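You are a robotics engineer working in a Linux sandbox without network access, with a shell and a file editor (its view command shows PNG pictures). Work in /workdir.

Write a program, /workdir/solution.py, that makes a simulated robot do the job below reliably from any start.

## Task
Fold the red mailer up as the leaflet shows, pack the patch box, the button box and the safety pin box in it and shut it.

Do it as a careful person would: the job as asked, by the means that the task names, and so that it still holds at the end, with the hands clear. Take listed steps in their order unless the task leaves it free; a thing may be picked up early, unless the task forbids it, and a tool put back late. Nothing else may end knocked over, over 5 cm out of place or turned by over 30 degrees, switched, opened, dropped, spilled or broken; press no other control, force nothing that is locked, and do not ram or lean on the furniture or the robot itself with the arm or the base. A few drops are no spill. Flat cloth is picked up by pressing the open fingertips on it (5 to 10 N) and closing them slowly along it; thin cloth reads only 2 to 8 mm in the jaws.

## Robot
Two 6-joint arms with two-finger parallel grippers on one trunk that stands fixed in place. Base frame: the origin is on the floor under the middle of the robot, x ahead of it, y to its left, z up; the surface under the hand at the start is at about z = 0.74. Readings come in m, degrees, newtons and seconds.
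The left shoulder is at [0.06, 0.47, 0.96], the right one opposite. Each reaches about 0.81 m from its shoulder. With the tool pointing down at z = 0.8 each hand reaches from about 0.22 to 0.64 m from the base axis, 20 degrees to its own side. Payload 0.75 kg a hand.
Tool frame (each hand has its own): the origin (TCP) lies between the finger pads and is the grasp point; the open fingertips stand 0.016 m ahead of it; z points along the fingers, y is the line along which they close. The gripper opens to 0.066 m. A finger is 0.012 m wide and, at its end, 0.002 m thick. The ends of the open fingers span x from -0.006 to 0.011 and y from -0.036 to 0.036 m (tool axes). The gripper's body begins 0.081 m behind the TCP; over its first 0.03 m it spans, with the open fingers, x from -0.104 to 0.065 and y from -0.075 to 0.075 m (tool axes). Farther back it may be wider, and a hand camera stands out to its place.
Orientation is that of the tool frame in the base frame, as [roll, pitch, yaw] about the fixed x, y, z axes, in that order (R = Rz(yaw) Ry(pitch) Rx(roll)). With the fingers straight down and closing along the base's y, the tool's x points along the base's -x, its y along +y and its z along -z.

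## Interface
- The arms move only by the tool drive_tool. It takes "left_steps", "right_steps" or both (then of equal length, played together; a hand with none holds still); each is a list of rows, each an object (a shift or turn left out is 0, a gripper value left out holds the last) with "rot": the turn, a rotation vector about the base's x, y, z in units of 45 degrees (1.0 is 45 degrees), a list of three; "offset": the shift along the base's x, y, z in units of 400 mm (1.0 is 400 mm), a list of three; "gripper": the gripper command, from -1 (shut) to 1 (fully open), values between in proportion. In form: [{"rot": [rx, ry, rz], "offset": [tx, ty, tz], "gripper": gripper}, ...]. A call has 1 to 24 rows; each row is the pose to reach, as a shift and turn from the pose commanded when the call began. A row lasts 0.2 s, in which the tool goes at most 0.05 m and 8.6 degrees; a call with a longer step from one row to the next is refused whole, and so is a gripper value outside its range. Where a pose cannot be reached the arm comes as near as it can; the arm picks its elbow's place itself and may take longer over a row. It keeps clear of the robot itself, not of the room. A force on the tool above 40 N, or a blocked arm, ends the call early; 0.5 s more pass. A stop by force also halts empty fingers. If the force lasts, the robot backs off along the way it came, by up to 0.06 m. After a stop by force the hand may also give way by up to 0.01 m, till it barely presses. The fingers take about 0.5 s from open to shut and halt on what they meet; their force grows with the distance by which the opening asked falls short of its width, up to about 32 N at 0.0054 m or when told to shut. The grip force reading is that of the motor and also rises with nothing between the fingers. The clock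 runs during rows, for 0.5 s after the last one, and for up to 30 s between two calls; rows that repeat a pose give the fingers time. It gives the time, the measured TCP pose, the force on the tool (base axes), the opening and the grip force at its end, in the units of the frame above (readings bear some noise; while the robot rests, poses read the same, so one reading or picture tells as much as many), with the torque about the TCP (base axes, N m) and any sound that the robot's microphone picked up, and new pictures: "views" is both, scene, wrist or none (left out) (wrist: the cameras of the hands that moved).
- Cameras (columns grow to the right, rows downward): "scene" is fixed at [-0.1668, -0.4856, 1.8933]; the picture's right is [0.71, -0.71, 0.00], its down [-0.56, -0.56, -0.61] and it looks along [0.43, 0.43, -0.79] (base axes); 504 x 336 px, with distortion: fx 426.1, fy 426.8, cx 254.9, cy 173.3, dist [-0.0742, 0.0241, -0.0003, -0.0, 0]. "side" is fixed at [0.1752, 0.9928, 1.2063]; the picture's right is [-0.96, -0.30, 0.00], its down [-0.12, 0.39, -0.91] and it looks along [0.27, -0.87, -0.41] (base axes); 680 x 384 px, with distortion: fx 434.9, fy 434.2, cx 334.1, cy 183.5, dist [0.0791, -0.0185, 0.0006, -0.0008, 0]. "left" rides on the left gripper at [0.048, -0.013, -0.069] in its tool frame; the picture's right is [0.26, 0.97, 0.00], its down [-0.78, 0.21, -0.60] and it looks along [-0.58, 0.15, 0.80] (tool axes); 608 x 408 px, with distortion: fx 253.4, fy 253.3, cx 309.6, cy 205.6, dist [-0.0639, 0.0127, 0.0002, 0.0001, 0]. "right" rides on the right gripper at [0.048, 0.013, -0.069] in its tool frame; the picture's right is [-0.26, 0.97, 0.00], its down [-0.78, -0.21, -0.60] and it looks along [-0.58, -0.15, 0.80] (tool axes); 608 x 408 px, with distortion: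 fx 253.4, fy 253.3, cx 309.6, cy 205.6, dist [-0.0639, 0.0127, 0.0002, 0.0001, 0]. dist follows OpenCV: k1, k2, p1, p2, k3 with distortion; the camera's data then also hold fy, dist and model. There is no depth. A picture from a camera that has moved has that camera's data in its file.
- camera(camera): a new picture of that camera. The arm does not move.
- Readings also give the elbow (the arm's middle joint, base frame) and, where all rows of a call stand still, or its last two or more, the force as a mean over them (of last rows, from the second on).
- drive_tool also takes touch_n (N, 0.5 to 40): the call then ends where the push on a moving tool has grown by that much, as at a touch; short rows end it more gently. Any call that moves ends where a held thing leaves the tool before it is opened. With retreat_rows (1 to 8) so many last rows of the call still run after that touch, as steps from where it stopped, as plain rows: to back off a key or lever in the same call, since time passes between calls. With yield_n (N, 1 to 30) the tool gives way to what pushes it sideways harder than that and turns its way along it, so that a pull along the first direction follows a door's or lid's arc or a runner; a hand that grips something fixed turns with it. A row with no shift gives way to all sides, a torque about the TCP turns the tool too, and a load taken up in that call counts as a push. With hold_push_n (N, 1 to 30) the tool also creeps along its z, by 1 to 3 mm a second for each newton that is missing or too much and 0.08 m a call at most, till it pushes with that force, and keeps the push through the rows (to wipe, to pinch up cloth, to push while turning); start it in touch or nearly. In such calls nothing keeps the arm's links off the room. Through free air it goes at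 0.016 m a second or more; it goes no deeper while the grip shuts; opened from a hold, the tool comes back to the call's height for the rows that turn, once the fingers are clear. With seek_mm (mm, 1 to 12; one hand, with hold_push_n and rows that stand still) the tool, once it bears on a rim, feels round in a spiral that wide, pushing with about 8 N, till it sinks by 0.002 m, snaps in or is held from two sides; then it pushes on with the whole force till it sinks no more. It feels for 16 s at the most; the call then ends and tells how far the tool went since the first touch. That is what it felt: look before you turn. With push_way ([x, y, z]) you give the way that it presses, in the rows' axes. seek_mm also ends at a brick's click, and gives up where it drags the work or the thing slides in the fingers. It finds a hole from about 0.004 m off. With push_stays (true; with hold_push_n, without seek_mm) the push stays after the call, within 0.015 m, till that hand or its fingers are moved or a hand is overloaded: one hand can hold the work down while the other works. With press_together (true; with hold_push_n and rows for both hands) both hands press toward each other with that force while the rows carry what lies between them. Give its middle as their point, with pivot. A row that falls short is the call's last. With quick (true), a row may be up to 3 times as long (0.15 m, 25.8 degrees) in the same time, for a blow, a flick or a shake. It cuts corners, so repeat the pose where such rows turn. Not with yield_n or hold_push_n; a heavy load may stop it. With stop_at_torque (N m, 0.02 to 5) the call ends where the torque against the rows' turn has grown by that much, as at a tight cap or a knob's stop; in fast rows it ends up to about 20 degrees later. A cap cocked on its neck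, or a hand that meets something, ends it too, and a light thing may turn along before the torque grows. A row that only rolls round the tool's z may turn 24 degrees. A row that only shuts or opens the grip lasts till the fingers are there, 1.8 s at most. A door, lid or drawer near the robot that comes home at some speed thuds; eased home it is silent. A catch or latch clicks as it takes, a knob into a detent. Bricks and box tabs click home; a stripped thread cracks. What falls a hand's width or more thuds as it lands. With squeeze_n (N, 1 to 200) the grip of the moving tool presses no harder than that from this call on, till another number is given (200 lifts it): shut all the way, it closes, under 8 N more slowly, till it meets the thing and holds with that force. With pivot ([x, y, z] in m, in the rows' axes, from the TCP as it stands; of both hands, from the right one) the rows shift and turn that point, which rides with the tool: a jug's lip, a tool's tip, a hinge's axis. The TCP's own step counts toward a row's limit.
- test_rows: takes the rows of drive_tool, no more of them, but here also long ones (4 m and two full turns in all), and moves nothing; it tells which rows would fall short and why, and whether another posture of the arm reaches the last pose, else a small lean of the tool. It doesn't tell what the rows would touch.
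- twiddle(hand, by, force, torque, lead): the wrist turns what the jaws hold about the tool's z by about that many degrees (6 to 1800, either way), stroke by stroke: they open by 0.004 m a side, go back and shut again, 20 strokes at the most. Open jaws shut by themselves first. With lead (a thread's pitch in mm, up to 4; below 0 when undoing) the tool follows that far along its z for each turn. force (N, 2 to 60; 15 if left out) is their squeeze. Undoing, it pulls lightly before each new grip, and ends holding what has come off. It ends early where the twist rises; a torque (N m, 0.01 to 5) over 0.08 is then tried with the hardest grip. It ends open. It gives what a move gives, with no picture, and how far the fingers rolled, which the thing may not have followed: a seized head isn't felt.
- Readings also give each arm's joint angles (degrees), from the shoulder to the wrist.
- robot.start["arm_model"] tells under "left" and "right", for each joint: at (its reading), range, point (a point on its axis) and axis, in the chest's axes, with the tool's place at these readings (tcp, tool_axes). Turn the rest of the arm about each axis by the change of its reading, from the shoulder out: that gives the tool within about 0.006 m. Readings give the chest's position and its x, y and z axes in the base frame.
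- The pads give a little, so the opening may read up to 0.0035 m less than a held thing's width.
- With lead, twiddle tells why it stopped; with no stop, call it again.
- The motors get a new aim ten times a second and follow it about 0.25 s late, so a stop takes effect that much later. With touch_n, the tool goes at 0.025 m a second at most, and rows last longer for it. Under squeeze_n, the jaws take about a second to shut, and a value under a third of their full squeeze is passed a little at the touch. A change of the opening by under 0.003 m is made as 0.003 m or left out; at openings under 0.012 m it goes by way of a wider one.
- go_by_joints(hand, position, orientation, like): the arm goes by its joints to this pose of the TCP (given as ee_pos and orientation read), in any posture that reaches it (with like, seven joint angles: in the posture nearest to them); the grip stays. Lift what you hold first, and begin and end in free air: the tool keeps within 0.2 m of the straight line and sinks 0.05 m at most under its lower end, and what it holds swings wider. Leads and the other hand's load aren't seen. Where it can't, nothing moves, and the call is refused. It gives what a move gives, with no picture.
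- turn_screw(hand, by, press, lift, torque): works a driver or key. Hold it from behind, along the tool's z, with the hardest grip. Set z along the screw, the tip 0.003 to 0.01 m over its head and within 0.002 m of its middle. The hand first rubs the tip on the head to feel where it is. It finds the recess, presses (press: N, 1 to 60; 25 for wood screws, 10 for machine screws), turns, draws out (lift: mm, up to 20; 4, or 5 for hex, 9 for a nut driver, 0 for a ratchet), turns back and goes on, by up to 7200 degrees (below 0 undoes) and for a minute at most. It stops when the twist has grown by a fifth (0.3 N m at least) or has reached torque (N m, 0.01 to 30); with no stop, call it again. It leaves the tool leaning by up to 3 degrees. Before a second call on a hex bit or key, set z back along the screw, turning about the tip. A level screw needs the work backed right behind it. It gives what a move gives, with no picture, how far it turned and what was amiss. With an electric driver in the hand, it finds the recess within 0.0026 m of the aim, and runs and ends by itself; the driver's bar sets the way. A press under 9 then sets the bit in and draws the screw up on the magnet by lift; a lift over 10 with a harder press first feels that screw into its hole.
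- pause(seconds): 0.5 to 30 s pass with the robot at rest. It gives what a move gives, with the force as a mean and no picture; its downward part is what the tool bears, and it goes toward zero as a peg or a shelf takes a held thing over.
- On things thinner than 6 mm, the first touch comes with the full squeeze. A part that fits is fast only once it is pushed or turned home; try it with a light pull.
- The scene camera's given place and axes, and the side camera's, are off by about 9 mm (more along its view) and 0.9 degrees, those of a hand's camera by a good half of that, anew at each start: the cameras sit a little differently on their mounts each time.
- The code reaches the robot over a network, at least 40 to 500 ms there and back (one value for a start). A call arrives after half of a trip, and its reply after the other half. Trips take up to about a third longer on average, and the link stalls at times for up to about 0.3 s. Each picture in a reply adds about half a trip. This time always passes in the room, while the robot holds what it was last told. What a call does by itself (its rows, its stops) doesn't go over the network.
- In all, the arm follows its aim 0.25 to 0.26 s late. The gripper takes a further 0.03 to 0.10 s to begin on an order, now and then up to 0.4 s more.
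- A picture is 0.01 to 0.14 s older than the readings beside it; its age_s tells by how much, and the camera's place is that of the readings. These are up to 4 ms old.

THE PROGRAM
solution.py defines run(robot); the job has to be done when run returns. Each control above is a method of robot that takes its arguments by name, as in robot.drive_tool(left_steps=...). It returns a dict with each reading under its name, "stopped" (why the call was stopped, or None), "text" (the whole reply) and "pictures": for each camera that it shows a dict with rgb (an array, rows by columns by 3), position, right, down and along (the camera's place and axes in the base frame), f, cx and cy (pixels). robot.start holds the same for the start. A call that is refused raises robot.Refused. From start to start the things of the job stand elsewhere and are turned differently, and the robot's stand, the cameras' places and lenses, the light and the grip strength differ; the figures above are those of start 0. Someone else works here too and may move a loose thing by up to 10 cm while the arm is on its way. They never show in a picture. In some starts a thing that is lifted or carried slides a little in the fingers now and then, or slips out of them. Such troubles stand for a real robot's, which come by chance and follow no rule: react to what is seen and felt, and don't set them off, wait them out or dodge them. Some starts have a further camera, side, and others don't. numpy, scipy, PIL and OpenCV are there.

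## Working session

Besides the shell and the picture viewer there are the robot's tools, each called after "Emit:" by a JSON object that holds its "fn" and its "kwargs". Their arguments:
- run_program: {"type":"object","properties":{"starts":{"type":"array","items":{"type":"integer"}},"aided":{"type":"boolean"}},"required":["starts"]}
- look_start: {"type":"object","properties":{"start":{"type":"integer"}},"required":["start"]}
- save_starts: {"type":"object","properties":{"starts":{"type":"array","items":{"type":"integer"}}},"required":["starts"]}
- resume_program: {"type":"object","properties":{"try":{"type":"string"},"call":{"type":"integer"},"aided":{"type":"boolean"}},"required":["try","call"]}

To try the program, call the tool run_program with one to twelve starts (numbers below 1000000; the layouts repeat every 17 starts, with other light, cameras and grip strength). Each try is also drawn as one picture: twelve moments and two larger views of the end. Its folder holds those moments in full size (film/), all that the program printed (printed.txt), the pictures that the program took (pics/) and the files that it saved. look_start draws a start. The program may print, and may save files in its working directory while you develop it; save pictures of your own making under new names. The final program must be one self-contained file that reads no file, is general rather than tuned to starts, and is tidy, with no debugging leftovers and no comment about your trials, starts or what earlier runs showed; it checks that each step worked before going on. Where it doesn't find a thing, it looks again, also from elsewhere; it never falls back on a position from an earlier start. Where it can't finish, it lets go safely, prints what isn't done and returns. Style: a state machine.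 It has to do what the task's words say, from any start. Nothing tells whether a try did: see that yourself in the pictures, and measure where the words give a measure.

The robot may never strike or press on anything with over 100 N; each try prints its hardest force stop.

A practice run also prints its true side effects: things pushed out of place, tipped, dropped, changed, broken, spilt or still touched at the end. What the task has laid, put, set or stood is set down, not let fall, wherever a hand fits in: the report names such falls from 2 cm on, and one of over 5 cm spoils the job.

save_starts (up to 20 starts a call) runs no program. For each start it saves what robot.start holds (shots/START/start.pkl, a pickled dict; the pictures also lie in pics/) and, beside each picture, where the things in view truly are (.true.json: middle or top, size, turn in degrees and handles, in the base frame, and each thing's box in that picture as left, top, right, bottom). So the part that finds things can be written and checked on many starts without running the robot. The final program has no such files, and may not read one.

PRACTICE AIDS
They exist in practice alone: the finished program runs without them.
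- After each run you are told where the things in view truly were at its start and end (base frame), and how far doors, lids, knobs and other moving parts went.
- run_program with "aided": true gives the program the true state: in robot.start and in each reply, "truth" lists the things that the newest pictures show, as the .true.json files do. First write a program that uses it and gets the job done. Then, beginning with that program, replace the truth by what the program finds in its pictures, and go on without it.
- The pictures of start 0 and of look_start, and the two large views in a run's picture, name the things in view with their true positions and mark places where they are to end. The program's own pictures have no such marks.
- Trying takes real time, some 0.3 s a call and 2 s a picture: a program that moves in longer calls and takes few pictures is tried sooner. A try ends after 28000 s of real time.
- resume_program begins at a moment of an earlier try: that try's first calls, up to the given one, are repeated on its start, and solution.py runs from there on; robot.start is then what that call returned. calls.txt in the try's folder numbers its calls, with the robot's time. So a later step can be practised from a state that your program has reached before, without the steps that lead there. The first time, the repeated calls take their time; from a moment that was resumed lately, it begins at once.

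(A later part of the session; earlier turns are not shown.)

View /workdir/runs/068_start1/film.png

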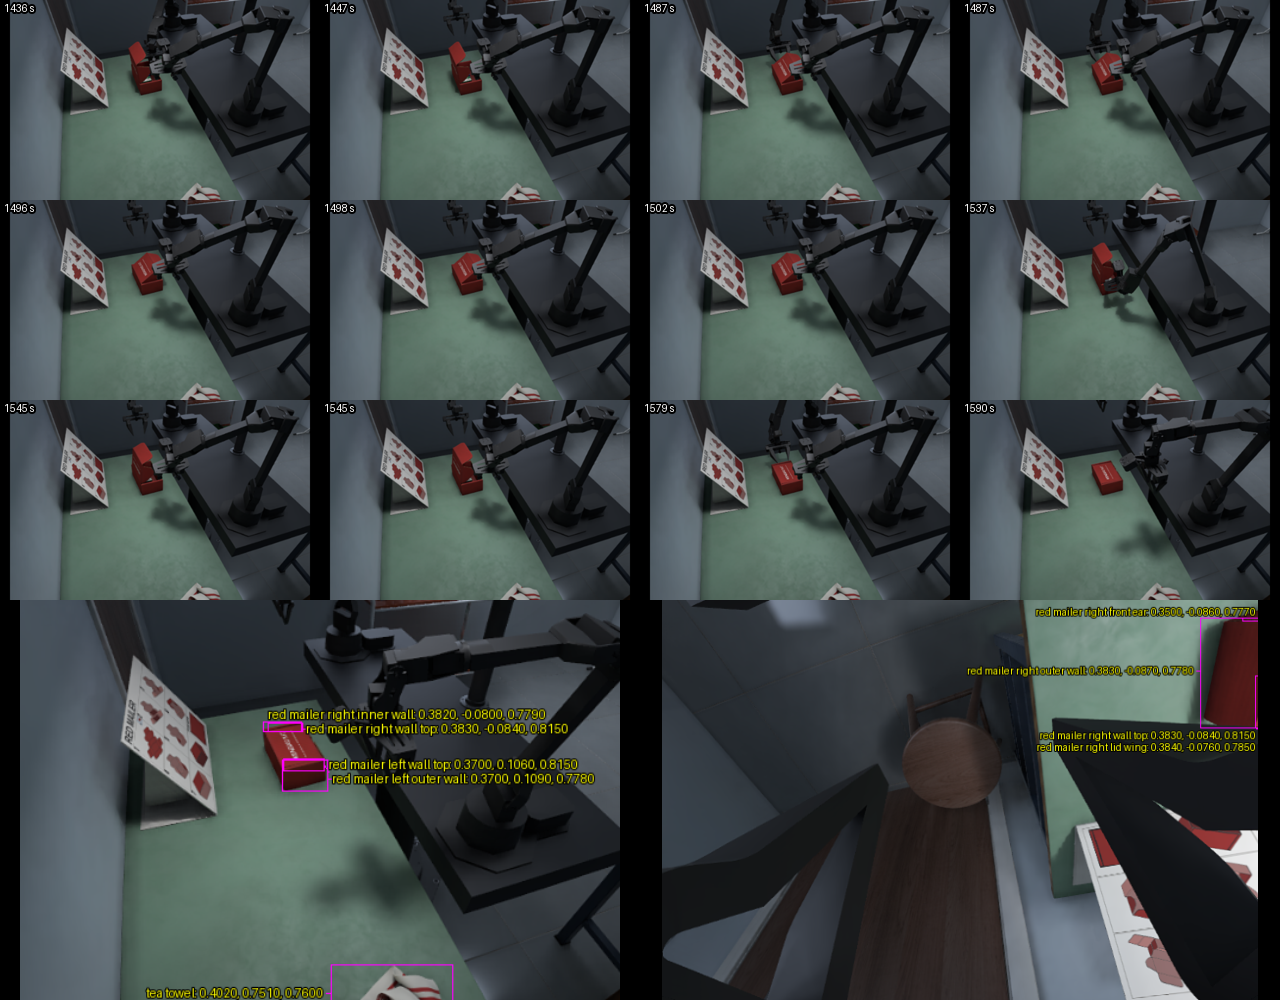

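Emit:
{"fn": "run_program", "kwargs": {"starts": [3,4,6,7,8,10,12,14,15,16,30,18], "aided": true}}

```text
start 3: the program ran to its end; ended at 1460 s after 770 calls; force stops 0; side effects: none; picture: runs/069_start3/film.png
truly, at the start (base frame, m): red mailer middle [0.415, 0.36, 0.741], turned -83.0 degrees; patch box middle [0.443, -0.029, 0.748], turned -79.0 degrees; red mailer inside top [0.419, 0.36, 0.743], turned -83.0 degrees; button box middle [0.324, -0.013, 0.748], turned -103.0 degrees; safety pin box middle [0.529, -0.011, 0.748], turned -102.0 degrees; red mailer right inner wall middle [0.441, 0.147, 0.741], turned to 0.0 degrees (shut 90.0, open 0.0); red mailer right front ear middle [0.336, 0.228, 0.741], turned to -0.0 degrees (shut 90.0, open 0.0); red mailer right wall top middle [0.436, 0.186, 0.741], turned to 0.0 degrees (shut 90.0, open 0.0); red mailer right outer wall middle [0.431, 0.226, 0.741], turned to -0.0 degrees (shut 90.0, open 0.0); red mailer front wall middle [0.321, 0.348, 0.741], turned to 0.0 degrees (shut 90.0, open 0.0); red mailer right back ear middle [0.523, 0.25, 0.741], turned to 0.0 degrees (shut 90.0, open 0.0); red mailer left front ear middle [0.307, 0.469, 0.741], turned to -0.0 degrees (shut 90.0, open 0.0); red mailer back wall middle [0.51, 0.371, 0.741], turned to -0.0 degrees (shut 90.0, open 0.0); red mailer left outer wall middle [0.399, 0.494, 0.741], turned to -0.0 degrees (shut 90.0, open 0.0)
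truly, at the end (base frame, m): red mailer middle [0.374, 0.006, 0.741], turned -90.0 degrees; patch box middle [0.379, 0.055, 0.751], turned -1.0 degrees; red mailer inside top [0.378, 0.006, 0.743], turned -90.0 degrees; button box middle [0.379, -0.054, 0.751], turned 1.0 degrees; safety pin box middle [0.382, -0.001, 0.751], turned -180.0 degrees; red mailer left wall top middle [0.373, 0.101, 0.815], turned to 90.2 degrees (shut 90.0, open 0.0); red mailer right wall top middle [0.375, -0.09, 0.814], turned to 90.8 degrees (shut 90.0, open 0.0); red mailer left front ear middle [0.34, 0.1, 0.777], turned to 89.5 degrees (shut 90.0, open 0.0); red mailer left outer wall middle [0.373, 0.104, 0.778], turned to 89.6 degrees (shut 90.0, open 0.0); red mailer left inner wall middle [0.373, 0.097, 0.779], turned to 89.2 degrees (shut 90.0, open 0.0); red mailer left lid wing middle [0.375, 0.092, 0.785], turned to 91.1 degrees (shut 90.0, open 0.0); red mailer right front ear middle [0.342, -0.09, 0.777], turned to 89.5 degrees (shut 90.0, open 0.0); red mailer right outer wall middle [0.375, -0.093, 0.778], turned to 89.6 degrees (shut 90.0, open 0.0); red mailer left back ear middle [0.405, 0.101, 0.776], turned to 89.5 degrees (shut 90.0, open 0.0); red mailer right inner wall middle [0.374, -0.086, 0.778], turned to 88.7 degrees (shut 90.0, open 0.0); red mailer right lid wing middle [0.376, -0.081, 0.785], turned to 90.7 degrees (shut 90.0, open 0.0)
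truly, parts that move: red mailer right inner wall turns from 90 (shut) to 0 (open) degrees: 0 at the start, 0 to 109.5 on the way, 88.7 at the end; red mailer right front ear turns from 90 (shut) to 0 (open) degrees: -0 at the start, -27.8 to 151.8 on the way, 89.5 at the end; red mailer right wall top turns from 90 (shut) to 0 (open) degrees: 0 at the start, -0.2 to 99.2 on the way, 90.8 at the end; red mailer right outer wall turns from 90 (shut) to 0 (open) degrees: -0 at the start, -3.1 to 90.3 on the way, 89.6 at the end; red mailer front wall turns from 90 (shut) to 0 (open) degrees: 0 at the start, 0 to 148.1 on the way, 89.4 at the end; red mailer right back ear turns from 90 (shut) to 0 (open) degrees: 0 at the start, -24.4 to 154.9 on the way, 89.5 at the end; red mailer left front ear turns from 90 (shut) to 0 (open) degrees: -0 at the start, -27.8 to 152.4 on the way, 89.5 at the end; red mailer back wall turns from 90 (shut) to 0 (open) degrees: -0 at the start, -0 to 90.9 on the way, 90.8 at the end

start 4: the program ran to its end; ended at 1636 s after 774 calls; force stops 0; side effects: none; picture: runs/069_start4/film.png
truly, at the start (base frame, m): red mailer middle [0.417, 0.328, 0.741], turned -88.0 degrees; patch box middle [0.432, 0.001, 0.748], turned -98.0 degrees; red mailer inside top [0.421, 0.328, 0.743], turned -88.0 degrees; button box middle [0.331, 0.015, 0.748], turned -93.0 degrees; safety pin box middle [0.525, 0.01, 0.748], turned -97.0 degrees; red mailer right inner wall middle [0.424, 0.114, 0.741], turned to 0.0 degrees (shut 90.0, open 0.0); red mailer right wall top middle [0.423, 0.153, 0.741], turned to 0.0 degrees (shut 90.0, open 0.0); red mailer right outer wall middle [0.422, 0.193, 0.741], turned to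 -0.0 degrees (shut 90.0, open 0.0); red mailer right front ear middle [0.327, 0.203, 0.741], turned to -0.0 degrees (shut 90.0, open 0.0); red mailer left front ear middle [0.319, 0.446, 0.741], turned to -0.0 degrees (shut 90.0, open 0.0); red mailer left outer wall middle [0.412, 0.462, 0.741], turned to -0.0 degrees (shut 90.0, open 0.0); red mailer front wall middle [0.322, 0.324, 0.741], turned to 0.0 degrees (shut 90.0, open 0.0); red mailer left wall top middle [0.411, 0.502, 0.741], turned to 0.0 degrees (shut 90.0, open 0.0); red mailer left inner wall middle [0.409, 0.541, 0.741], turned to 0.0 degrees (shut 90.0, open 0.0); red mailer left back ear middle [0.507, 0.452, 0.741], turned to 0.0 degrees (shut 90.0, open 0.0); red mailer right back ear middle [0.515, 0.209, 0.741], turned to 0.0 degrees (shut 90.0, open 0.0)
truly, at the end (base frame, m): red mailer middle [0.374, 0.006, 0.741], turned -88.0 degrees; patch box middle [0.376, 0.058, 0.751], turned 0.0 degrees; red mailer inside top [0.378, 0.006, 0.743], turned -88.0 degrees; button box middle [0.38, -0.05, 0.751], turned 2.0 degrees; safety pin box middle [0.38, 0.001, 0.751], turned -179.0 degrees; red mailer left wall top middle [0.372, 0.101, 0.815], turned to 89.2 degrees (shut 90.0, open 0.0); red mailer left outer wall middle [0.372, 0.104, 0.778], turned to 89.6 degrees (shut 90.0, open 0.0); red mailer left front ear middle [0.339, 0.1, 0.777], turned to 89.5 degrees (shut 90.0, open 0.0); red mailer right wall top middle [0.377, -0.089, 0.815], turned to 89.7 degrees (shut 90.0, open 0.0); red mailer left inner wall middle [0.372, 0.097, 0.779], turned to 90.3 degrees (shut 90.0, open 0.0); red mailer left lid wing middle [0.374, 0.093, 0.785], turned to 90.7 degrees (shut 90.0, open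 0.0); red mailer left back ear middle [0.404, 0.102, 0.776], turned to 89.5 degrees (shut 90.0, open 0.0); red mailer right front ear middle [0.344, -0.09, 0.777], turned to 89.5 degrees (shut 90.0, open 0.0); red mailer right outer wall middle [0.377, -0.093, 0.778], turned to 89.6 degrees (shut 90.0, open 0.0); red mailer right inner wall middle [0.377, -0.085, 0.779], turned to 89.7 degrees (shut 90.0, open 0.0); red mailer right lid wing middle [0.378, -0.08, 0.785], turned to 91.4 degrees (shut 90.0, open 0.0)
truly, parts that move: red mailer right inner wall turns from 90 (shut) to 0 (open) degrees: 0 at the start, 0 to 110.5 on the way, 89.7 at the end; red mailer right wall top turns from 90 (shut) to 0 (open) degrees: 0 at the start, -0.1 to 99 on the way, 89.7 at the end; red mailer right outer wall turns from 90 (shut) to 0 (open) degrees: -0 at the start, -1.1 to 90.3 on the way, 89.6 at the end; red mailer right front ear turns from 90 (shut) to 0 (open) degrees: -0 at the start, -39.2 to 152.7 on the way, 89.5 at the end; red mailer left front ear turns from 90 (shut) to 0 (open) degrees: -0 at the start, -39.2 to 151.3 on the way, 89.5 at the end; red mailer left outer wall turns from 90 (shut) to 0 (open) degrees: -0 at the start, -0.4 to 90.3 on the way, 89.6 at the end; red mailer front wall turns from 90 (shut) to 0 (open) degrees: 0 at the start, 0 to 151.1 on the way, 89.4 at the end; red mailer left wall top turns from 90 (shut) to 0 (open) degrees: 0 at the start, 0 to 98.4 on the way, 89.2 at the end

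start 6: the program ran to its end; ended at 1651 s after 810 calls; force stops 0; side effects: none; picture: runs/069_start6/film.png
truly, at the start (base frame, m): red mailer middle [0.418, 0.246, 0.741], turned -86.0 degrees; patch box middle [0.431, -0.123, 0.748], turned -113.0 degrees; red mailer inside top [0.422, 0.246, 0.743], turned -86.0 degrees; button box middle [0.327, -0.075, 0.748], turned -95.0 degrees; safety pin box middle [0.54, -0.121, 0.748], turned -98.0 degrees; red mailer right inner wall middle [0.434, 0.032, 0.741], turned to 0.0 degrees (shut 90.0, open 0.0); red mailer right wall top middle [0.431, 0.071, 0.741], turned to 0.0 degrees (shut 90.0, open 0.0); red mailer right front ear middle [0.333, 0.118, 0.741], turned to -0.0 degrees (shut 90.0, open 0.0); red mailer front wall middle [0.323, 0.239, 0.741], turned to 0.0 degrees (shut 90.0, open 0.0); red mailer right outer wall middle [0.428, 0.111, 0.741], turned to -0.0 degrees (shut 90.0, open 0.0); red mailer left front ear middle [0.315, 0.36, 0.741], turned to -0.0 degrees (shut 90.0, open 0.0); red mailer left outer wall middle [0.408, 0.38, 0.741], turned to -0.0 degrees (shut 90.0, open 0.0); red mailer back wall middle [0.514, 0.253, 0.741], turned to -0.0 degrees (shut 90.0, open 0.0); red mailer right back ear middle [0.521, 0.131, 0.741], turned to 0.0 degrees (shut 90.0, open 0.0); red mailer left wall top middle [0.405, 0.42, 0.741], turned to 0.0 degrees (shut 90.0, open 0.0); red mailer left back ear middle [0.503, 0.374, 0.741], turned to 0.0 degrees (shut 90.0, open 0.0)
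truly, at the end (base frame, m): red mailer middle [0.367, 0.009, 0.741], turned -91.0 degrees; patch box middle [0.372, 0.06, 0.751], turned -5.0 degrees; red mailer inside top [0.371, 0.009, 0.743], turned -91.0 degrees; button box middle [0.369, -0.05, 0.751], turned -1.0 degrees; safety pin box middle [0.37, 0.005, 0.751], turned 0.0 degrees; red mailer left wall top middle [0.368, 0.105, 0.815], turned to 88.8 degrees (shut 90.0, open 0.0); red mailer right wall top middle [0.365, -0.086, 0.815], turned to 89.1 degrees (shut 90.0, open 0.0); red mailer left front ear middle [0.335, 0.105, 0.777], turned to 89.5 degrees (shut 90.0, open 0.0); red mailer left outer wall middle [0.368, 0.108, 0.778], turned to 89.6 degrees (shut 90.0, open 0.0); tea towel middle [0.452, 0.651, 0.76], its own corners [[0.495, 0.638, 0.741], [0.531, 0.758, 0.742], [0.454, 0.738, 0.742], [0.337, 0.594, 0.741]], 24% lying open; red mailer left inner wall middle [0.368, 0.101, 0.779], turned to 90.6 degrees (shut 90.0, open 0.0); red mailer left lid wing middle [0.369, 0.096, 0.785], turned to 91.5 degrees (shut 90.0, open 0.0); red mailer left back ear middle [0.4, 0.104, 0.776], turned to 89.5 degrees (shut 90.0, open 0.0); red mailer right front ear middle [0.332, -0.085, 0.777], turned to 89.6 degrees (shut 90.0, open 0.0); red mailer right outer wall middle [0.365, -0.089, 0.778], turned to 89.6 degrees (shut 90.0, open 0.0); red mailer right inner wall middle [0.365, -0.082, 0.779], turned to 90.4 degrees (shut 90.0, open 0.0)
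truly, parts that move: red mailer right inner wall turns from 90 (shut) to 0 (open) degrees: 0 at the start, 0 to 109.7 on the way, 90.4 at the end; red mailer right wall top turns from 90 (shut) to 0 (open) degrees: 0 at the start, -0.2 to 98.8 on the way, 89.1 at the end; red mailer right front ear turns from 90 (shut) to 0 (open) degrees: -0 at the start, -32.5 to 152.8 on the way, 89.6 at the end; red mailer front wall turns from 90 (shut) to 0 (open) degrees: 0 at the start, 0 to 149.5 on the way, 89.4 at the end; red mailer right outer wall turns from 90 (shut) to 0 (open) degrees: -0 at the start, -1.5 to 90.3 on the way, 89.6 at the end; red mailer left front ear turns from 90 (shut) to 0 (open) degrees: -0 at the start, -32.5 to 151.3 on the way, 89.5 at the end; red mailer left outer wall turns from 90 (shut) to 0 (open) degrees: -0 at the start, -0.5 to 90.3 on the way, 89.6 at the end; red mailer back wall turns from 90 (shut) to 0 (open) degrees: -0 at the start, -0 to 91 on the way, 90.8 at the end

start 7: the program ran to its end; ended at 1596 s after 798 calls; force stops 0; side effects: none; picture: runs/069_start7/film.png
truly, at the start (base frame, m): red mailer middle [0.415, 0.293, 0.741], turned -85.0 degrees; patch box middle [0.455, -0.036, 0.748], turned -94.0 degrees; red mailer inside top [0.419, 0.293, 0.743], turned -85.0 degrees; button box middle [0.345, -0.072, 0.748], turned -85.0 degrees; safety pin box middle [0.531, -0.058, 0.748], turned -77.0 degrees; red mailer right inner wall middle [0.435, 0.079, 0.741], turned to 0.0 degrees (shut 90.0, open 0.0); red mailer right wall top middle [0.431, 0.118, 0.741], turned to 0.0 degrees (shut 90.0, open 0.0); red mailer right front ear middle [0.332, 0.163, 0.741], turned to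 -0.0 degrees (shut 90.0, open 0.0); red mailer right outer wall middle [0.427, 0.158, 0.741], turned to -0.0 degrees (shut 90.0, open 0.0); red mailer front wall middle [0.32, 0.284, 0.741], turned to 0.0 degrees (shut 90.0, open 0.0); red mailer back wall middle [0.51, 0.301, 0.741], turned to -0.0 degrees (shut 90.0, open 0.0); red mailer left front ear middle [0.31, 0.405, 0.741], turned to -0.0 degrees (shut 90.0, open 0.0); red mailer left outer wall middle [0.403, 0.427, 0.741], turned to -0.0 degrees (shut 90.0, open 0.0); red mailer right back ear middle [0.52, 0.18, 0.741], turned to 0.0 degrees (shut 90.0, open 0.0); red mailer left back ear middle [0.498, 0.422, 0.741], turned to 0.0 degrees (shut 90.0, open 0.0); red mailer left wall top middle [0.399, 0.467, 0.741], turned to 0.0 degrees (shut 90.0, open 0.0)
truly, at the end (base frame, m): red mailer middle [0.38, 0.006, 0.741], turned -87.0 degrees; patch box middle [0.385, 0.058, 0.751], turned 1.0 degrees; red mailer inside top [0.384, 0.006, 0.743], turned -87.0 degrees; button box middle [0.387, -0.053, 0.751], turned 5.0 degrees; safety pin box middle [0.383, 0.0, 0.751], turned 3.0 degrees; red mailer left wall top middle [0.376, 0.101, 0.815], turned to 89.6 degrees (shut 90.0, open 0.0); red mailer right wall top middle [0.385, -0.089, 0.814], turned to 90.8 degrees (shut 90.0, open 0.0); red mailer left front ear middle [0.343, 0.099, 0.777], turned to 89.5 degrees (shut 90.0, open 0.0); red mailer left outer wall middle [0.376, 0.104, 0.778], turned to 89.6 degrees (shut 90.0, open 0.0); red mailer left inner wall middle [0.376, 0.097, 0.779], turned to 89.8 degrees (shut 90.0, open 0.0); red mailer left lid wing middle [0.378, 0.092, 0.785], turned to 91.9 degrees (shut 90.0, open 0.0); red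 mailer right front ear middle [0.352, -0.091, 0.777], turned to 89.5 degrees (shut 90.0, open 0.0); red mailer left back ear middle [0.408, 0.103, 0.776], turned to 89.5 degrees (shut 90.0, open 0.0); red mailer right outer wall middle [0.385, -0.092, 0.778], turned to 89.6 degrees (shut 90.0, open 0.0); red mailer right inner wall middle [0.385, -0.085, 0.778], turned to 88.7 degrees (shut 90.0, open 0.0); red mailer right lid wing middle [0.386, -0.08, 0.785], turned to 92.1 degrees (shut 90.0, open 0.0)
truly, parts that move: red mailer right inner wall turns from 90 (shut) to 0 (open) degrees: 0 at the start, 0 to 109.7 on the way, 88.7 at the end; red mailer right wall top turns from 90 (shut) to 0 (open) degrees: 0 at the start, -0.2 to 98 on the way, 90.8 at the end; red mailer right front ear turns from 90 (shut) to 0 (open) degrees: -0 at the start, -26.7 to 149.5 on the way, 89.5 at the end; red mailer right outer wall turns from 90 (shut) to 0 (open) degrees: -0 at the start, -1.8 to 90.3 on the way, 89.6 at the end; red mailer front wall turns from 90 (shut) to 0 (open) degrees: 0 at the start, -0.1 to 147.6 on the way, 89.4 at the end; red mailer back wall turns from 90 (shut) to 0 (open) degrees: -0 at the start, -0 to 90.9 on the way, 90.8 at the end; red mailer left front ear turns from 90 (shut) to 0 (open) degrees: -0 at the start, -26.7 to 151 on the way, 89.5 at the end; red mailer left outer wall turns from 90 (shut) to 0 (open) degrees: -0 at the start, -0.3 to 90.1 on the way, 89.6 at the end

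start 8: the program ran to its end; ended at 1395 s after 728 calls; force stops 0; side effects: none; picture: runs/069_start8/film.png
truly, at the start (base frame, m): red mailer middle [0.378, 0.315, 0.741], turned -83.0 degrees; patch box middle [0.373, -0.034, 0.748], turned -100.0 degrees; red mailer inside top [0.382, 0.316, 0.743], turned -83.0 degrees; button box middle [0.276, -0.061, 0.748], turned -75.0 degrees; safety pin box middle [0.496, -0.06, 0.748], turned -72.0 degrees; red mailer right inner wall middle [0.403, 0.102, 0.741], turned to 0.0 degrees (shut 90.0, open 0.0); red mailer right wall top middle [0.399, 0.141, 0.741], turned to 0.0 degrees (shut 90.0, open 0.0); red mailer right outer wall middle [0.394, 0.181, 0.741], turned to -0.0 degrees (shut 90.0, open 0.0); red mailer right front ear middle [0.299, 0.183, 0.741], turned to -0.0 degrees (shut 90.0, open 0.0); red mailer front wall middle [0.284, 0.304, 0.741], turned to 0.0 degrees (shut 90.0, open 0.0); red mailer right back ear middle [0.486, 0.205, 0.741], turned to 0.0 degrees (shut 90.0, open 0.0); red mailer left front ear middle [0.271, 0.425, 0.741], turned to -0.0 degrees (shut 90.0, open 0.0); red mailer left outer wall middle [0.363, 0.449, 0.741], turned to -0.0 degrees (shut 90.0, open 0.0); mailer leaflet middle [0.715, -0.118, 0.873], turned -94.0 degrees; red mailer back wall middle [0.473, 0.326, 0.741], turned to -0.0 degrees (shut 90.0, open 0.0); red mailer left wall top middle [0.358, 0.489, 0.741], turned to 0.0 degrees (shut 90.0, open 0.0)
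truly, at the end (base frame, m): red mailer middle [0.379, 0.011, 0.741], turned -90.0 degrees; patch box middle [0.386, 0.061, 0.751], turned -1.0 degrees; red mailer inside top [0.383, 0.011, 0.743], turned -90.0 degrees; button box middle [0.38, -0.046, 0.751], turned 0.0 degrees; safety pin box middle [0.384, 0.003, 0.751], turned 0.0 degrees; red mailer left wall top middle [0.38, 0.106, 0.814], turned to 93.7 degrees (shut 90.0, open 0.0); red mailer right wall top middle [0.379, -0.084, 0.814], turned to 91.7 degrees (shut 90.0, open 0.0); red mailer left front ear middle [0.347, 0.106, 0.777], turned to 89.5 degrees (shut 90.0, open 0.0); red mailer left outer wall middle [0.38, 0.11, 0.778], turned to 89.6 degrees (shut 90.0, open 0.0); red mailer left lid wing middle [0.381, 0.098, 0.785], turned to 90.5 degrees (shut 90.0, open 0.0); red mailer left inner wall middle [0.38, 0.102, 0.778], turned to 85.7 degrees (shut 90.0, open 0.0); red mailer left back ear middle [0.411, 0.106, 0.776], turned to 89.5 degrees (shut 90.0, open 0.0); red mailer right front ear middle [0.346, -0.084, 0.777], turned to 89.5 degrees (shut 90.0, open 0.0); red mailer right outer wall middle [0.379, -0.087, 0.778], turned to 89.6 degrees (shut 90.0, open 0.0); red mailer right inner wall middle [0.379, -0.08, 0.778], turned to 87.7 degrees (shut 90.0, open 0.0); red mailer right lid wing middle [0.381, -0.076, 0.785], turned to 90.5 degrees (shut 90.0, open 0.0)
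truly, parts that move: red mailer right inner wall turns from 90 (shut) to 0 (open) degrees: 0 at the start, 0 to 106.1 on the way, 87.7 at the end; red mailer right wall top turns from 90 (shut) to 0 (open) degrees: 0 at the start, -0.2 to 99.1 on the way, 91.7 at the end; red mailer right outer wall turns from 90 (shut) to 0 (open) degrees: -0 at the start, -2.7 to 90.3 on the way, 89.6 at the end; red mailer right front ear turns from 90 (shut) to 0 (open) degrees: -0 at the start, -31.1 to 152.1 on the way, 89.5 at the end; red mailer front wall turns from 90 (shut) to 0 (open) degrees: 0 at the start, 0 to 149.2 on the way, 89.4 at the end; red mailer right back ear turns from 90 (shut) to 0 (open) degrees: 0 at the start, -19.5 to 154.5 on the way, 89.5 at the end; red mailer left front ear turns from 90 (shut) to 0 (open) degrees: -0 at the start, -31.1 to 152.1 on the way, 89.5 at the end; red mailer left outer wall turns from 90 (shut) to 0 (open) degrees: -0 at the start, -0.2 to 90.3 on the way, 89.6 at the end

start 10: the program ran to its end; ended at 1347 s after 762 calls; force stops 0; side effects: none; picture: runs/069_start10/film.png
truly, at the start (base frame, m): red mailer middle [0.422, 0.262, 0.741], turned -85.0 degrees; patch box middle [0.42, -0.115, 0.748], turned -75.0 degrees; red mailer inside top [0.426, 0.262, 0.743], turned -85.0 degrees; button box middle [0.332, -0.127, 0.748], turned -79.0 degrees; safety pin box middle [0.519, -0.101, 0.748], turned -88.0 degrees; red mailer front wall middle [0.327, 0.254, 0.741], turned to 0.0 degrees (shut 90.0, open 0.0); red mailer right outer wall middle [0.433, 0.127, 0.741], turned to -0.0 degrees (shut 90.0, open 0.0); red mailer back wall middle [0.518, 0.27, 0.741], turned to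 -0.0 degrees (shut 90.0, open 0.0); red mailer right front ear middle [0.338, 0.133, 0.741], turned to -0.0 degrees (shut 90.0, open 0.0); red mailer right back ear middle [0.526, 0.148, 0.741], turned to 0.0 degrees (shut 90.0, open 0.0); red mailer right wall top middle [0.436, 0.088, 0.741], turned to 0.0 degrees (shut 90.0, open 0.0); red mailer left outer wall middle [0.412, 0.396, 0.741], turned to -0.0 degrees (shut 90.0, open 0.0); red mailer left front ear middle [0.319, 0.375, 0.741], turned to -0.0 degrees (shut 90.0, open 0.0); red mailer right inner wall middle [0.439, 0.048, 0.741], turned to 0.0 degrees (shut 90.0, open 0.0); red mailer left back ear middle [0.506, 0.39, 0.741], turned to 0.0 degrees (shut 90.0, open 0.0); red mailer lid middle [0.611, 0.277, 0.741], turned to -0.0 degrees (shut 90.0, open 0.0)
truly, at the end (base frame, m): red mailer middle [0.376, 0.012, 0.741], turned -88.0 degrees; patch box middle [0.381, 0.064, 0.751], turned 2.0 degrees; red mailer inside top [0.38, 0.012, 0.743], turned -88.0 degrees; button box middle [0.382, -0.045, 0.751], turned 4.0 degrees; safety pin box middle [0.378, 0.008, 0.751], turned 3.0 degrees; red mailer left wall top middle [0.372, 0.107, 0.815], turned to 88.7 degrees (shut 90.0, open 0.0); red mailer left front ear middle [0.34, 0.105, 0.777], turned to 89.5 degrees (shut 90.0, open 0.0); red mailer left outer wall middle [0.372, 0.11, 0.778], turned to 89.6 degrees (shut 90.0, open 0.0); red mailer right wall top middle [0.381, -0.083, 0.814], turned to 90.9 degrees (shut 90.0, open 0.0); red mailer left lid wing middle [0.374, 0.099, 0.785], turned to 90.1 degrees (shut 90.0, open 0.0); red mailer left inner wall middle [0.373, 0.103, 0.779], turned to 90.8 degrees (shut 90.0, open 0.0);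 red mailer left back ear middle [0.404, 0.108, 0.776], turned to 89.5 degrees (shut 90.0, open 0.0); tea towel middle [0.452, 0.651, 0.76], its own corners [[0.495, 0.638, 0.741], [0.531, 0.758, 0.742], [0.454, 0.738, 0.742], [0.337, 0.594, 0.741]], 24% lying open; red mailer right front ear middle [0.348, -0.085, 0.777], turned to 89.5 degrees (shut 90.0, open 0.0); red mailer right outer wall middle [0.381, -0.087, 0.778], turned to 89.6 degrees (shut 90.0, open 0.0); red mailer right inner wall middle [0.38, -0.08, 0.778], turned to 88.6 degrees (shut 90.0, open 0.0)
truly, parts that move: red mailer front wall turns from 90 (shut) to 0 (open) degrees: 0 at the start, 0 to 149.2 on the way, 89.4 at the end; red mailer right outer wall turns from 90 (shut) to 0 (open) degrees: -0 at the start, -1 to 90.3 on the way, 89.6 at the end; red mailer back wall turns from 90 (shut) to 0 (open) degrees: -0 at the start, -0 to 90.8 on the way, 90.8 at the end; red mailer right front ear turns from 90 (shut) to 0 (open) degrees: -0 at the start, -31.2 to 157.1 on the way, 89.5 at the end; red mailer right back ear turns from 90 (shut) to 0 (open) degrees: 0 at the start, -21.9 to 153 on the way, 89.5 at the end; red mailer right wall top turns from 90 (shut) to 0 (open) degrees: 0 at the start, -0.1 to 99.1 on the way, 90.9 at the end; red mailer left outer wall turns from 90 (shut) to 0 (open) degrees: -0 at the start, -0.8 to 90.3 on the way, 89.6 at the end; red mailer left front ear turns from 90 (shut) to 0 (open) degrees: -0 at the start, -31.2 to 150.9 on the way, 89.5 at the end

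start 12: the program ran to its end; ended at 792 s after 388 calls; force stops 0; side effects: none; picture: runs/069_start12/film.png
truly, at the start (base frame, m): red mailer middle [0.419, 0.298, 0.741], turned -86.0 degrees; patch box middle [0.413, -0.07, 0.748], turned -100.0 degrees; red mailer inside top [0.423, 0.298, 0.743], turned -86.0 degrees; button box middle [0.334, -0.038, 0.748], turned -101.0 degrees; safety pin box middle [0.511, -0.074, 0.748], turned -81.0 degrees; red mailer front wall middle [0.324, 0.291, 0.741], turned to 0.0 degrees (shut 90.0, open 0.0); red mailer right front ear middle [0.334, 0.17, 0.741], turned to -0.0 degrees (shut 90.0, open 0.0); red mailer right outer wall middle [0.428, 0.163, 0.741], turned to -0.0 degrees (shut 90.0, open 0.0); red mailer right inner wall middle [0.434, 0.084, 0.741], turned to 0.0 degrees (shut 90.0, open 0.0); red mailer right wall top middle [0.431, 0.123, 0.741], turned to 0.0 degrees (shut 90.0, open 0.0); red mailer right back ear middle [0.521, 0.183, 0.741], turned to 0.0 degrees (shut 90.0, open 0.0); red mailer back wall middle [0.514, 0.305, 0.741], turned to -0.0 degrees (shut 90.0, open 0.0); red mailer left front ear middle [0.316, 0.412, 0.741], turned to -0.0 degrees (shut 90.0, open 0.0); red mailer left outer wall middle [0.409, 0.432, 0.741], turned to -0.0 degrees (shut 90.0, open 0.0); red mailer left wall top middle [0.406, 0.472, 0.741], turned to 0.0 degrees (shut 90.0, open 0.0); red mailer left back ear middle [0.504, 0.426, 0.741], turned to 0.0 degrees (shut 90.0, open 0.0)
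truly, at the end (base frame, m): red mailer middle [0.377, 0.01, 0.741], turned -90.0 degrees; patch box middle [0.537, -0.205, 0.748], turned 0.0 degrees; red mailer inside top [0.381, 0.01, 0.743], turned -90.0 degrees; button box middle [0.503, -0.274, 0.748], turned 0.0 degrees; safety pin box middle [0.496, -0.339, 0.748], turned 0.0 degrees; red mailer left inner wall middle [0.376, 0.224, 0.742], turned to 0.1 degrees (shut 90.0, open 0.0); red mailer left lid wing middle [0.443, 0.124, 0.871], turned to -1.1 degrees (shut 90.0, open 0.0); red mailer right inner wall middle [0.379, -0.204, 0.742], turned to 0.1 degrees (shut 90.0, open 0.0); red mailer left wall top middle [0.377, 0.184, 0.742], turned to 0.1 degrees (shut 90.0, open 0.0); red mailer right lid wing middle [0.443, -0.104, 0.871], turned to 1.1 degrees (shut 90.0, open 0.0); red mailer right wall top middle [0.378, -0.165, 0.742], turned to 0.1 degrees (shut 90.0, open 0.0); red mailer right front ear middle [0.308, -0.112, 0.775], turned to -8.7 degrees (shut 90.0, open 0.0); red mailer left front ear middle [0.337, 0.105, 0.781], turned to 88.8 degrees (shut 90.0, open 0.0); red mailer left outer wall middle [0.377, 0.145, 0.742], turned to 0.0 degrees (shut 90.0, open 0.0); red mailer left back ear middle [0.445, 0.131, 0.776], turned to -9.3 degrees (shut 90.0, open 0.0); red mailer right outer wall middle [0.378, -0.125, 0.741], turned to -0.0 degrees (shut 90.0, open 0.0)
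truly, parts that move: red mailer front wall turns from 90 (shut) to 0 (open) degrees: 0 at the start, 0 to 145.8 on the way, 78.3 at the end; red mailer right front ear turns from 90 (shut) to 0 (open) degrees: -0 at the start, -21.7 to 0.8 on the way, -8.7 at the end; red mailer right outer wall turns from 90 (shut) to 0 (open) degrees: -0 at the start, -1.2 to 2.3 on the way, -0 at the end; red mailer right inner wall turns from 90 (shut) to 0 (open) degrees: 0 at the start, 0 to 2.8 on the way, 0.1 at the end; red mailer right wall top turns from 90 (shut) to 0 (open) degrees: 0 at the start, -0.2 to 3.1 on the way, 0.1 at the end; red mailer right back ear turns from 90 (shut) to 0 (open) degrees: 0 at the start, -27.3 to 0.5 on the way, -12.6 at the end; red mailer back wall turns from 90 (shut) to 0 (open) degrees: -0 at the start, -0 to 85.2 on the way, 82.4 at the end; red mailer left front ear turns from 90 (shut) to 0 (open) degrees: -0 at the start, -21.7 to 150.6 on the way, 88.8 at the end

start 14: the program ran to its end; ended at 1622 s after 895 calls; force stops 0; side effects: none; picture: runs/069_start14/film.png
truly, at the start (base frame, m): red mailer middle [0.422, 0.334, 0.741], turned -86.0 degrees; patch box middle [0.443, -0.014, 0.748], turned -81.0 degrees; red mailer inside top [0.426, 0.334, 0.743], turned -86.0 degrees; button box middle [0.343, 0.015, 0.748], turned -70.0 degrees; safety pin box middle [0.543, 0.005, 0.748], turned -116.0 degrees; red mailer right inner wall middle [0.436, 0.12, 0.741], turned to 0.0 degrees (shut 90.0, open 0.0); red mailer right front ear middle [0.336, 0.206, 0.741], turned to -0.0 degrees (shut 90.0, open 0.0); red mailer right wall top middle [0.434, 0.159, 0.741], turned to 0.0 degrees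 (shut 90.0, open 0.0); red mailer front wall middle [0.327, 0.327, 0.741], turned to 0.0 degrees (shut 90.0, open 0.0); red mailer right outer wall middle [0.431, 0.199, 0.741], turned to -0.0 degrees (shut 90.0, open 0.0); red mailer left front ear middle [0.319, 0.448, 0.741], turned to -0.0 degrees (shut 90.0, open 0.0); red mailer left outer wall middle [0.412, 0.468, 0.741], turned to -0.0 degrees (shut 90.0, open 0.0); red mailer back wall middle [0.517, 0.34, 0.741], turned to -0.0 degrees (shut 90.0, open 0.0); red mailer right back ear middle [0.524, 0.219, 0.741], turned to 0.0 degrees (shut 90.0, open 0.0); red mailer left wall top middle [0.41, 0.508, 0.741], turned to 0.0 degrees (shut 90.0, open 0.0); red mailer left back ear middle [0.507, 0.461, 0.741], turned to 0.0 degrees (shut 90.0, open 0.0)
truly, at the end (base frame, m): red mailer middle [0.373, 0.016, 0.741], turned -91.0 degrees; patch box middle [0.379, 0.068, 0.751], turned -1.0 degrees; red mailer inside top [0.377, 0.016, 0.743], turned -91.0 degrees; button box middle [0.379, -0.039, 0.751], turned 1.0 degrees; safety pin box middle [0.377, 0.011, 0.751], turned -1.0 degrees; red mailer left wall top middle [0.375, 0.111, 0.815], turned to 90.2 degrees (shut 90.0, open 0.0); red mailer right wall top middle [0.372, -0.079, 0.815], turned to 90.3 degrees (shut 90.0, open 0.0); red mailer left front ear middle [0.342, 0.112, 0.777], turned to 89.5 degrees (shut 90.0, open 0.0); red mailer left outer wall middle [0.375, 0.115, 0.778], turned to 89.6 degrees (shut 90.0, open 0.0); red mailer left inner wall middle [0.375, 0.108, 0.779], turned to 89.2 degrees (shut 90.0, open 0.0); red mailer left lid wing middle [0.376, 0.102, 0.785], turned to 92.4 degrees (shut 90.0, open 0.0); red mailer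 left back ear middle [0.407, 0.111, 0.776], turned to 89.5 degrees (shut 90.0, open 0.0); red mailer right outer wall middle [0.372, -0.082, 0.778], turned to 89.6 degrees (shut 90.0, open 0.0); red mailer right front ear middle [0.339, -0.078, 0.777], turned to 89.5 degrees (shut 90.0, open 0.0); red mailer right inner wall middle [0.372, -0.075, 0.779], turned to 89.1 degrees (shut 90.0, open 0.0); red mailer right lid wing middle [0.374, -0.07, 0.785], turned to 91.3 degrees (shut 90.0, open 0.0)
truly, parts that move: red mailer right inner wall turns from 90 (shut) to 0 (open) degrees: 0 at the start, 0 to 109.9 on the way, 89.1 at the end; red mailer right front ear turns from 90 (shut) to 0 (open) degrees: -0 at the start, -30.3 to 152.7 on the way, 89.5 at the end; red mailer right wall top turns from 90 (shut) to 0 (open) degrees: 0 at the start, -0.4 to 98.3 on the way, 90.3 at the end; red mailer front wall turns from 90 (shut) to 0 (open) degrees: 0 at the start, 0 to 149 on the way, 89.4 at the end; red mailer right outer wall turns from 90 (shut) to 0 (open) degrees: -0 at the start, -1.3 to 90.3 on the way, 89.6 at the end; red mailer left front ear turns from 90 (shut) to 0 (open) degrees: -0 at the start, -30.3 to 153.2 on the way, 89.5 at the end; red mailer left outer wall turns from 90 (shut) to 0 (open) degrees: -0 at the start, -0.3 to 90.3 on the way, 89.6 at the end; red mailer back wall turns from 90 (shut) to 0 (open) degrees: -0 at the start, -0 to 91 on the way, 90.8 at the end

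start 15: the program ran to its end; ended at 983 s after 341 calls; force stops 0; side effects: none; picture: runs/069_start15/film.png
truly, at the start (base frame, m): red mailer middle [0.379, 0.264, 0.741], turned -100.0 degrees; patch box middle [0.383, -0.143, 0.748], turned -79.0 degrees; red mailer inside top [0.383, 0.264, 0.743], turned -100.0 degrees; button box middle [0.298, -0.117, 0.748], turned -105.0 degrees; safety pin box middle [0.489, -0.079, 0.748], turned -113.0 degrees; red mailer right inner wall middle [0.342, 0.054, 0.741], turned to 0.0 degrees (shut 90.0, open 0.0); red mailer right wall top middle [0.349, 0.092, 0.741], turned to 0.0 degrees (shut 90.0, open 0.0); red mailer right outer wall middle [0.356, 0.131, 0.741], turned to -0.0 degrees (shut 90.0, open 0.0); red mailer front wall middle [0.286, 0.281, 0.741], turned to 0.0 degrees (shut 90.0, open 0.0); red mailer right front ear middle [0.265, 0.161, 0.741], turned to -0.0 degrees (shut 90.0, open 0.0); red mailer back wall middle [0.473, 0.248, 0.741], turned to -0.0 degrees (shut 90.0, open 0.0); red mailer right back ear middle [0.451, 0.128, 0.741], turned to 0.0 degrees (shut 90.0, open 0.0); red mailer left outer wall middle [0.403, 0.397, 0.741], turned to -0.0 degrees (shut 90.0, open 0.0); red mailer left front ear middle [0.308, 0.4, 0.741], turned to -0.0 degrees (shut 90.0, open 0.0); red mailer left back ear middle [0.493, 0.367, 0.741], turned to 0.0 degrees (shut 90.0, open 0.0); red mailer lid middle [0.566, 0.231, 0.741], turned to -0.0 degrees (shut 90.0, open 0.0)
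truly, at the end (base frame, m): red mailer middle [0.494, 0.184, 0.741], turned -75.0 degrees; patch box middle [0.498, -0.343, 0.748], turned 1.0 degrees; red mailer inside top [0.498, 0.185, 0.743], turned -75.0 degrees; button box middle [0.508, -0.271, 0.748], turned 1.0 degrees; safety pin box middle [0.541, -0.209, 0.748], turned 1.0 degrees; red mailer left lid wing middle [0.532, 0.312, 0.87], turned to -0.5 degrees (shut 90.0, open 0.0); red mailer left front ear middle [0.381, 0.279, 0.766], turned to 0.5 degrees (shut 90.0, open 0.0); red mailer left inner wall middle [0.438, 0.39, 0.742], turned to 0.2 degrees (shut 90.0, open 0.0); red mailer left wall top middle [0.448, 0.353, 0.742], turned to 0.2 degrees (shut 90.0, open 0.0); red mailer left outer wall middle [0.459, 0.314, 0.741], turned to -0.0 degrees (shut 90.0, open 0.0); red mailer tuck flap middle [0.557, 0.201, 0.96], turned to 0.1 degrees (shut 90.0, open 0.0); red mailer left back ear middle [0.527, 0.318, 0.776], turned to -3.0 degrees (shut 90.0, open 0.0); red mailer lid middle [0.562, 0.202, 0.87], turned to 14.7 degrees (shut 90.0, open 0.0); red mailer front wall middle [0.411, 0.161, 0.766], turned to 43.1 degrees (shut 90.0, open 0.0); tea towel middle [0.402, 0.651, 0.76], its own corners [[0.445, 0.638, 0.741], [0.481, 0.758, 0.742], [0.404, 0.738, 0.742], [0.287, 0.594, 0.741]], 24% lying open; red mailer back wall middle [0.558, 0.201, 0.777], turned to 78.4 degrees (shut 90.0, open 0.0)
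truly, parts that move: red mailer right inner wall turns from 90 (shut) to 0 (open) degrees: 0 at the start, 0 to 3.4 on the way, 0.3 at the end; red mailer right wall top turns from 90 (shut) to 0 (open) degrees: 0 at the start, -0.2 to 4.2 on the way, -0.1 at the end; red mailer right outer wall turns from 90 (shut) to 0 (open) degrees: -0 at the start, -2 to 0.8 on the way, 0 at the end; red mailer front wall turns from 90 (shut) to 0 (open) degrees: 0 at the start, 0 to 81.6 on the way, 43.1 at the end; red mailer right front ear turns from 90 (shut) to 0 (open) degrees: -0 at the start, -0 to 1 on the way, 0.9 at the end; red mailer back wall turns from 90 (shut) to 0 (open) degrees: -0 at the start, -0 to 84.1 on the way, 78.4 at the end; red mailer right back ear turns from 90 (shut) to 0 (open) degrees: 0 at the start, -15.3 to 0.7 on the way, -3 at the end; red mailer left outer wall turns from 90 (shut) to 0 (open) degrees: -0 at the start, -0.2 to 0.4 on the way, -0 at the end

start 16: the program ran to its end; ended at 1342 s after 758 calls; force stops 0; side effects: none; picture: runs/069_start16/film.png
truly, at the start (base frame, m): red mailer middle [0.41, 0.291, 0.741], turned -96.0 degrees; patch box middle [0.433, -0.049, 0.748], turned -113.0 degrees; red mailer inside top [0.414, 0.29, 0.743], turned -96.0 degrees; button box middle [0.328, -0.077, 0.748], turned -107.0 degrees; safety pin box middle [0.535, -0.024, 0.748], turned -91.0 degrees; red mailer right inner wall middle [0.389, 0.078, 0.741], turned to 0.0 degrees (shut 90.0, open 0.0); red mailer front wall middle [0.315, 0.3, 0.741], turned to 0.0 degrees (shut 90.0, open 0.0); red mailer right wall top middle [0.393, 0.117, 0.741], turned to 0.0 degrees (shut 90.0, open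 0.0); red mailer left front ear middle [0.328, 0.421, 0.741], turned to -0.0 degrees (shut 90.0, open 0.0); red mailer left outer wall middle [0.424, 0.425, 0.741], turned to -0.0 degrees (shut 90.0, open 0.0); red mailer right front ear middle [0.304, 0.179, 0.741], turned to -0.0 degrees (shut 90.0, open 0.0); red mailer right outer wall middle [0.397, 0.156, 0.741], turned to -0.0 degrees (shut 90.0, open 0.0); red mailer left wall top middle [0.427, 0.465, 0.741], turned to 0.0 degrees (shut 90.0, open 0.0); red mailer back wall middle [0.505, 0.281, 0.741], turned to -0.0 degrees (shut 90.0, open 0.0); red mailer left back ear middle [0.516, 0.402, 0.741], turned to 0.0 degrees (shut 90.0, open 0.0); red mailer left inner wall middle [0.431, 0.504, 0.741], turned to 0.0 degrees (shut 90.0, open 0.0)
truly, at the end (base frame, m): red mailer middle [0.379, 0.008, 0.741], turned -90.0 degrees; patch box middle [0.386, 0.061, 0.751], turned -3.0 degrees; red mailer inside top [0.383, 0.008, 0.743], turned -90.0 degrees; button box middle [0.379, -0.046, 0.751], turned 3.0 degrees; safety pin box middle [0.38, 0.004, 0.751], turned 179.0 degrees; red mailer left wall top middle [0.379, 0.104, 0.815], turned to 89.3 degrees (shut 90.0, open 0.0); red mailer right wall top middle [0.378, -0.087, 0.815], turned to 89.2 degrees (shut 90.0, open 0.0); red mailer left front ear middle [0.346, 0.104, 0.777], turned to 89.5 degrees (shut 90.0, open 0.0); red mailer left outer wall middle [0.379, 0.107, 0.778], turned to 89.6 degrees (shut 90.0, open 0.0); red mailer left lid wing middle [0.381, 0.095, 0.785], turned to 90.1 degrees (shut 90.0, open 0.0); red mailer left inner wall middle [0.379, 0.1, 0.779], turned to 90.1 degrees (shut 90.0, open 0.0); red mailer right front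 ear middle [0.345, -0.086, 0.777], turned to 89.5 degrees (shut 90.0, open 0.0); red mailer left back ear middle [0.411, 0.103, 0.776], turned to 89.5 degrees (shut 90.0, open 0.0); red mailer right outer wall middle [0.378, -0.09, 0.778], turned to 89.6 degrees (shut 90.0, open 0.0); red mailer right inner wall middle [0.378, -0.083, 0.779], turned to 90.2 degrees (shut 90.0, open 0.0); red mailer right lid wing middle [0.38, -0.078, 0.785], turned to 91.8 degrees (shut 90.0, open 0.0)
truly, parts that move: red mailer right inner wall turns from 90 (shut) to 0 (open) degrees: 0 at the start, 0 to 110.2 on the way, 90.2 at the end; red mailer front wall turns from 90 (shut) to 0 (open) degrees: 0 at the start, 0 to 149.6 on the way, 89.4 at the end; red mailer right wall top turns from 90 (shut) to 0 (open) degrees: 0 at the start, -0.4 to 95.8 on the way, 89.2 at the end; red mailer left front ear turns from 90 (shut) to 0 (open) degrees: -0 at the start, -33 to 152.7 on the way, 89.5 at the end; red mailer left outer wall turns from 90 (shut) to 0 (open) degrees: -0 at the start, -0.3 to 90.2 on the way, 89.6 at the end; red mailer right front ear turns from 90 (shut) to 0 (open) degrees: -0 at the start, -33 to 152.3 on the way, 89.5 at the end; red mailer right outer wall turns from 90 (shut) to 0 (open) degrees: -0 at the start, -3.3 to 90.3 on the way, 89.6 at the end; red mailer left wall top turns from 90 (shut) to 0 (open) degrees: 0 at the start, 0 to 99.4 on the way, 89.3 at the end

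start 30: the program ran to its end; ended at 1379 s after 796 calls; force stops 0; side effects: none; picture: runs/069_start30/film.png
truly, at the start (base frame, m): red mailer middle [0.425, 0.293, 0.741], turned -77.0 degrees; patch box middle [0.415, -0.044, 0.748], turned -91.0 degrees; red mailer inside top [0.429, 0.294, 0.743], turned -77.0 degrees; button box middle [0.345, -0.085, 0.748], turned -82.0 degrees; safety pin box middle [0.497, -0.052, 0.748], turned -58.0 degrees; red mailer front wall middle [0.333, 0.271, 0.741], turned to 0.0 degrees (shut 90.0, open 0.0); red mailer right inner wall middle [0.474, 0.084, 0.741], turned to 0.0 degrees (shut 90.0, open 0.0); red mailer left front ear middle [0.306, 0.389, 0.741], turned to -0.0 degrees (shut 90.0, open 0.0); red mailer right front ear middle [0.362, 0.153, 0.741], turned to -0.0 degrees (shut 90.0, open 0.0); red mailer right wall top middle [0.465, 0.123, 0.741], turned to 0.0 degrees (shut 90.0, open 0.0); red mailer left outer wall middle [0.394, 0.424, 0.741], turned to -0.0 degrees (shut 90.0, open 0.0); red mailer right outer wall middle [0.456, 0.161, 0.741], turned to -0.0 degrees (shut 90.0, open 0.0); red mailer left wall top middle [0.385, 0.463, 0.741], turned to 0.0 degrees (shut 90.0, open 0.0); red mailer back wall middle [0.518, 0.315, 0.741], turned to -0.0 degrees (shut 90.0, open 0.0); red mailer left back ear middle [0.489, 0.433, 0.741], turned to 0.0 degrees (shut 90.0, open 0.0); red mailer left inner wall middle [0.376, 0.501, 0.741], turned to 0.0 degrees (shut 90.0, open 0.0)
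truly, at the end (base frame, m): red mailer middle [0.373, 0.01, 0.741], turned -89.0 degrees; patch box middle [0.376, 0.062, 0.751], turned 0.0 degrees; red mailer inside top [0.377, 0.011, 0.743], turned -89.0 degrees; button box middle [0.375, -0.05, 0.751], turned 2.0 degrees; safety pin box middle [0.377, 0.004, 0.751], turned -179.0 degrees; red mailer left wall top middle [0.372, 0.106, 0.814], turned to 90.6 degrees (shut 90.0, open 0.0); red mailer left front ear middle [0.339, 0.105, 0.777], turned to 89.5 degrees (shut 90.0, open 0.0); red mailer left outer wall middle [0.372, 0.109, 0.778], turned to 89.6 degrees (shut 90.0, open 0.0); red mailer left lid wing middle [0.374, 0.097, 0.785], turned to 90.6 degrees (shut 90.0, open 0.0); red mailer left inner wall middle [0.372, 0.102, 0.778], turned to 88.9 degrees (shut 90.0, open 0.0); red mailer right wall top middle [0.375, -0.085, 0.815], turned to 89.5 degrees (shut 90.0, open 0.0); red mailer left back ear middle [0.404, 0.106, 0.776], turned to 89.5 degrees (shut 90.0, open 0.0); red mailer right front ear middle [0.342, -0.085, 0.777], turned to 89.7 degrees (shut 90.0, open 0.0); red mailer right outer wall middle [0.375, -0.088, 0.778], turned to 89.6 degrees (shut 90.0, open 0.0); red mailer right inner wall middle [0.375, -0.081, 0.779], turned to 89.9 degrees (shut 90.0, open 0.0); red mailer right lid wing middle [0.377, -0.076, 0.785], turned to 90.2 degrees (shut 90.0, open 0.0)
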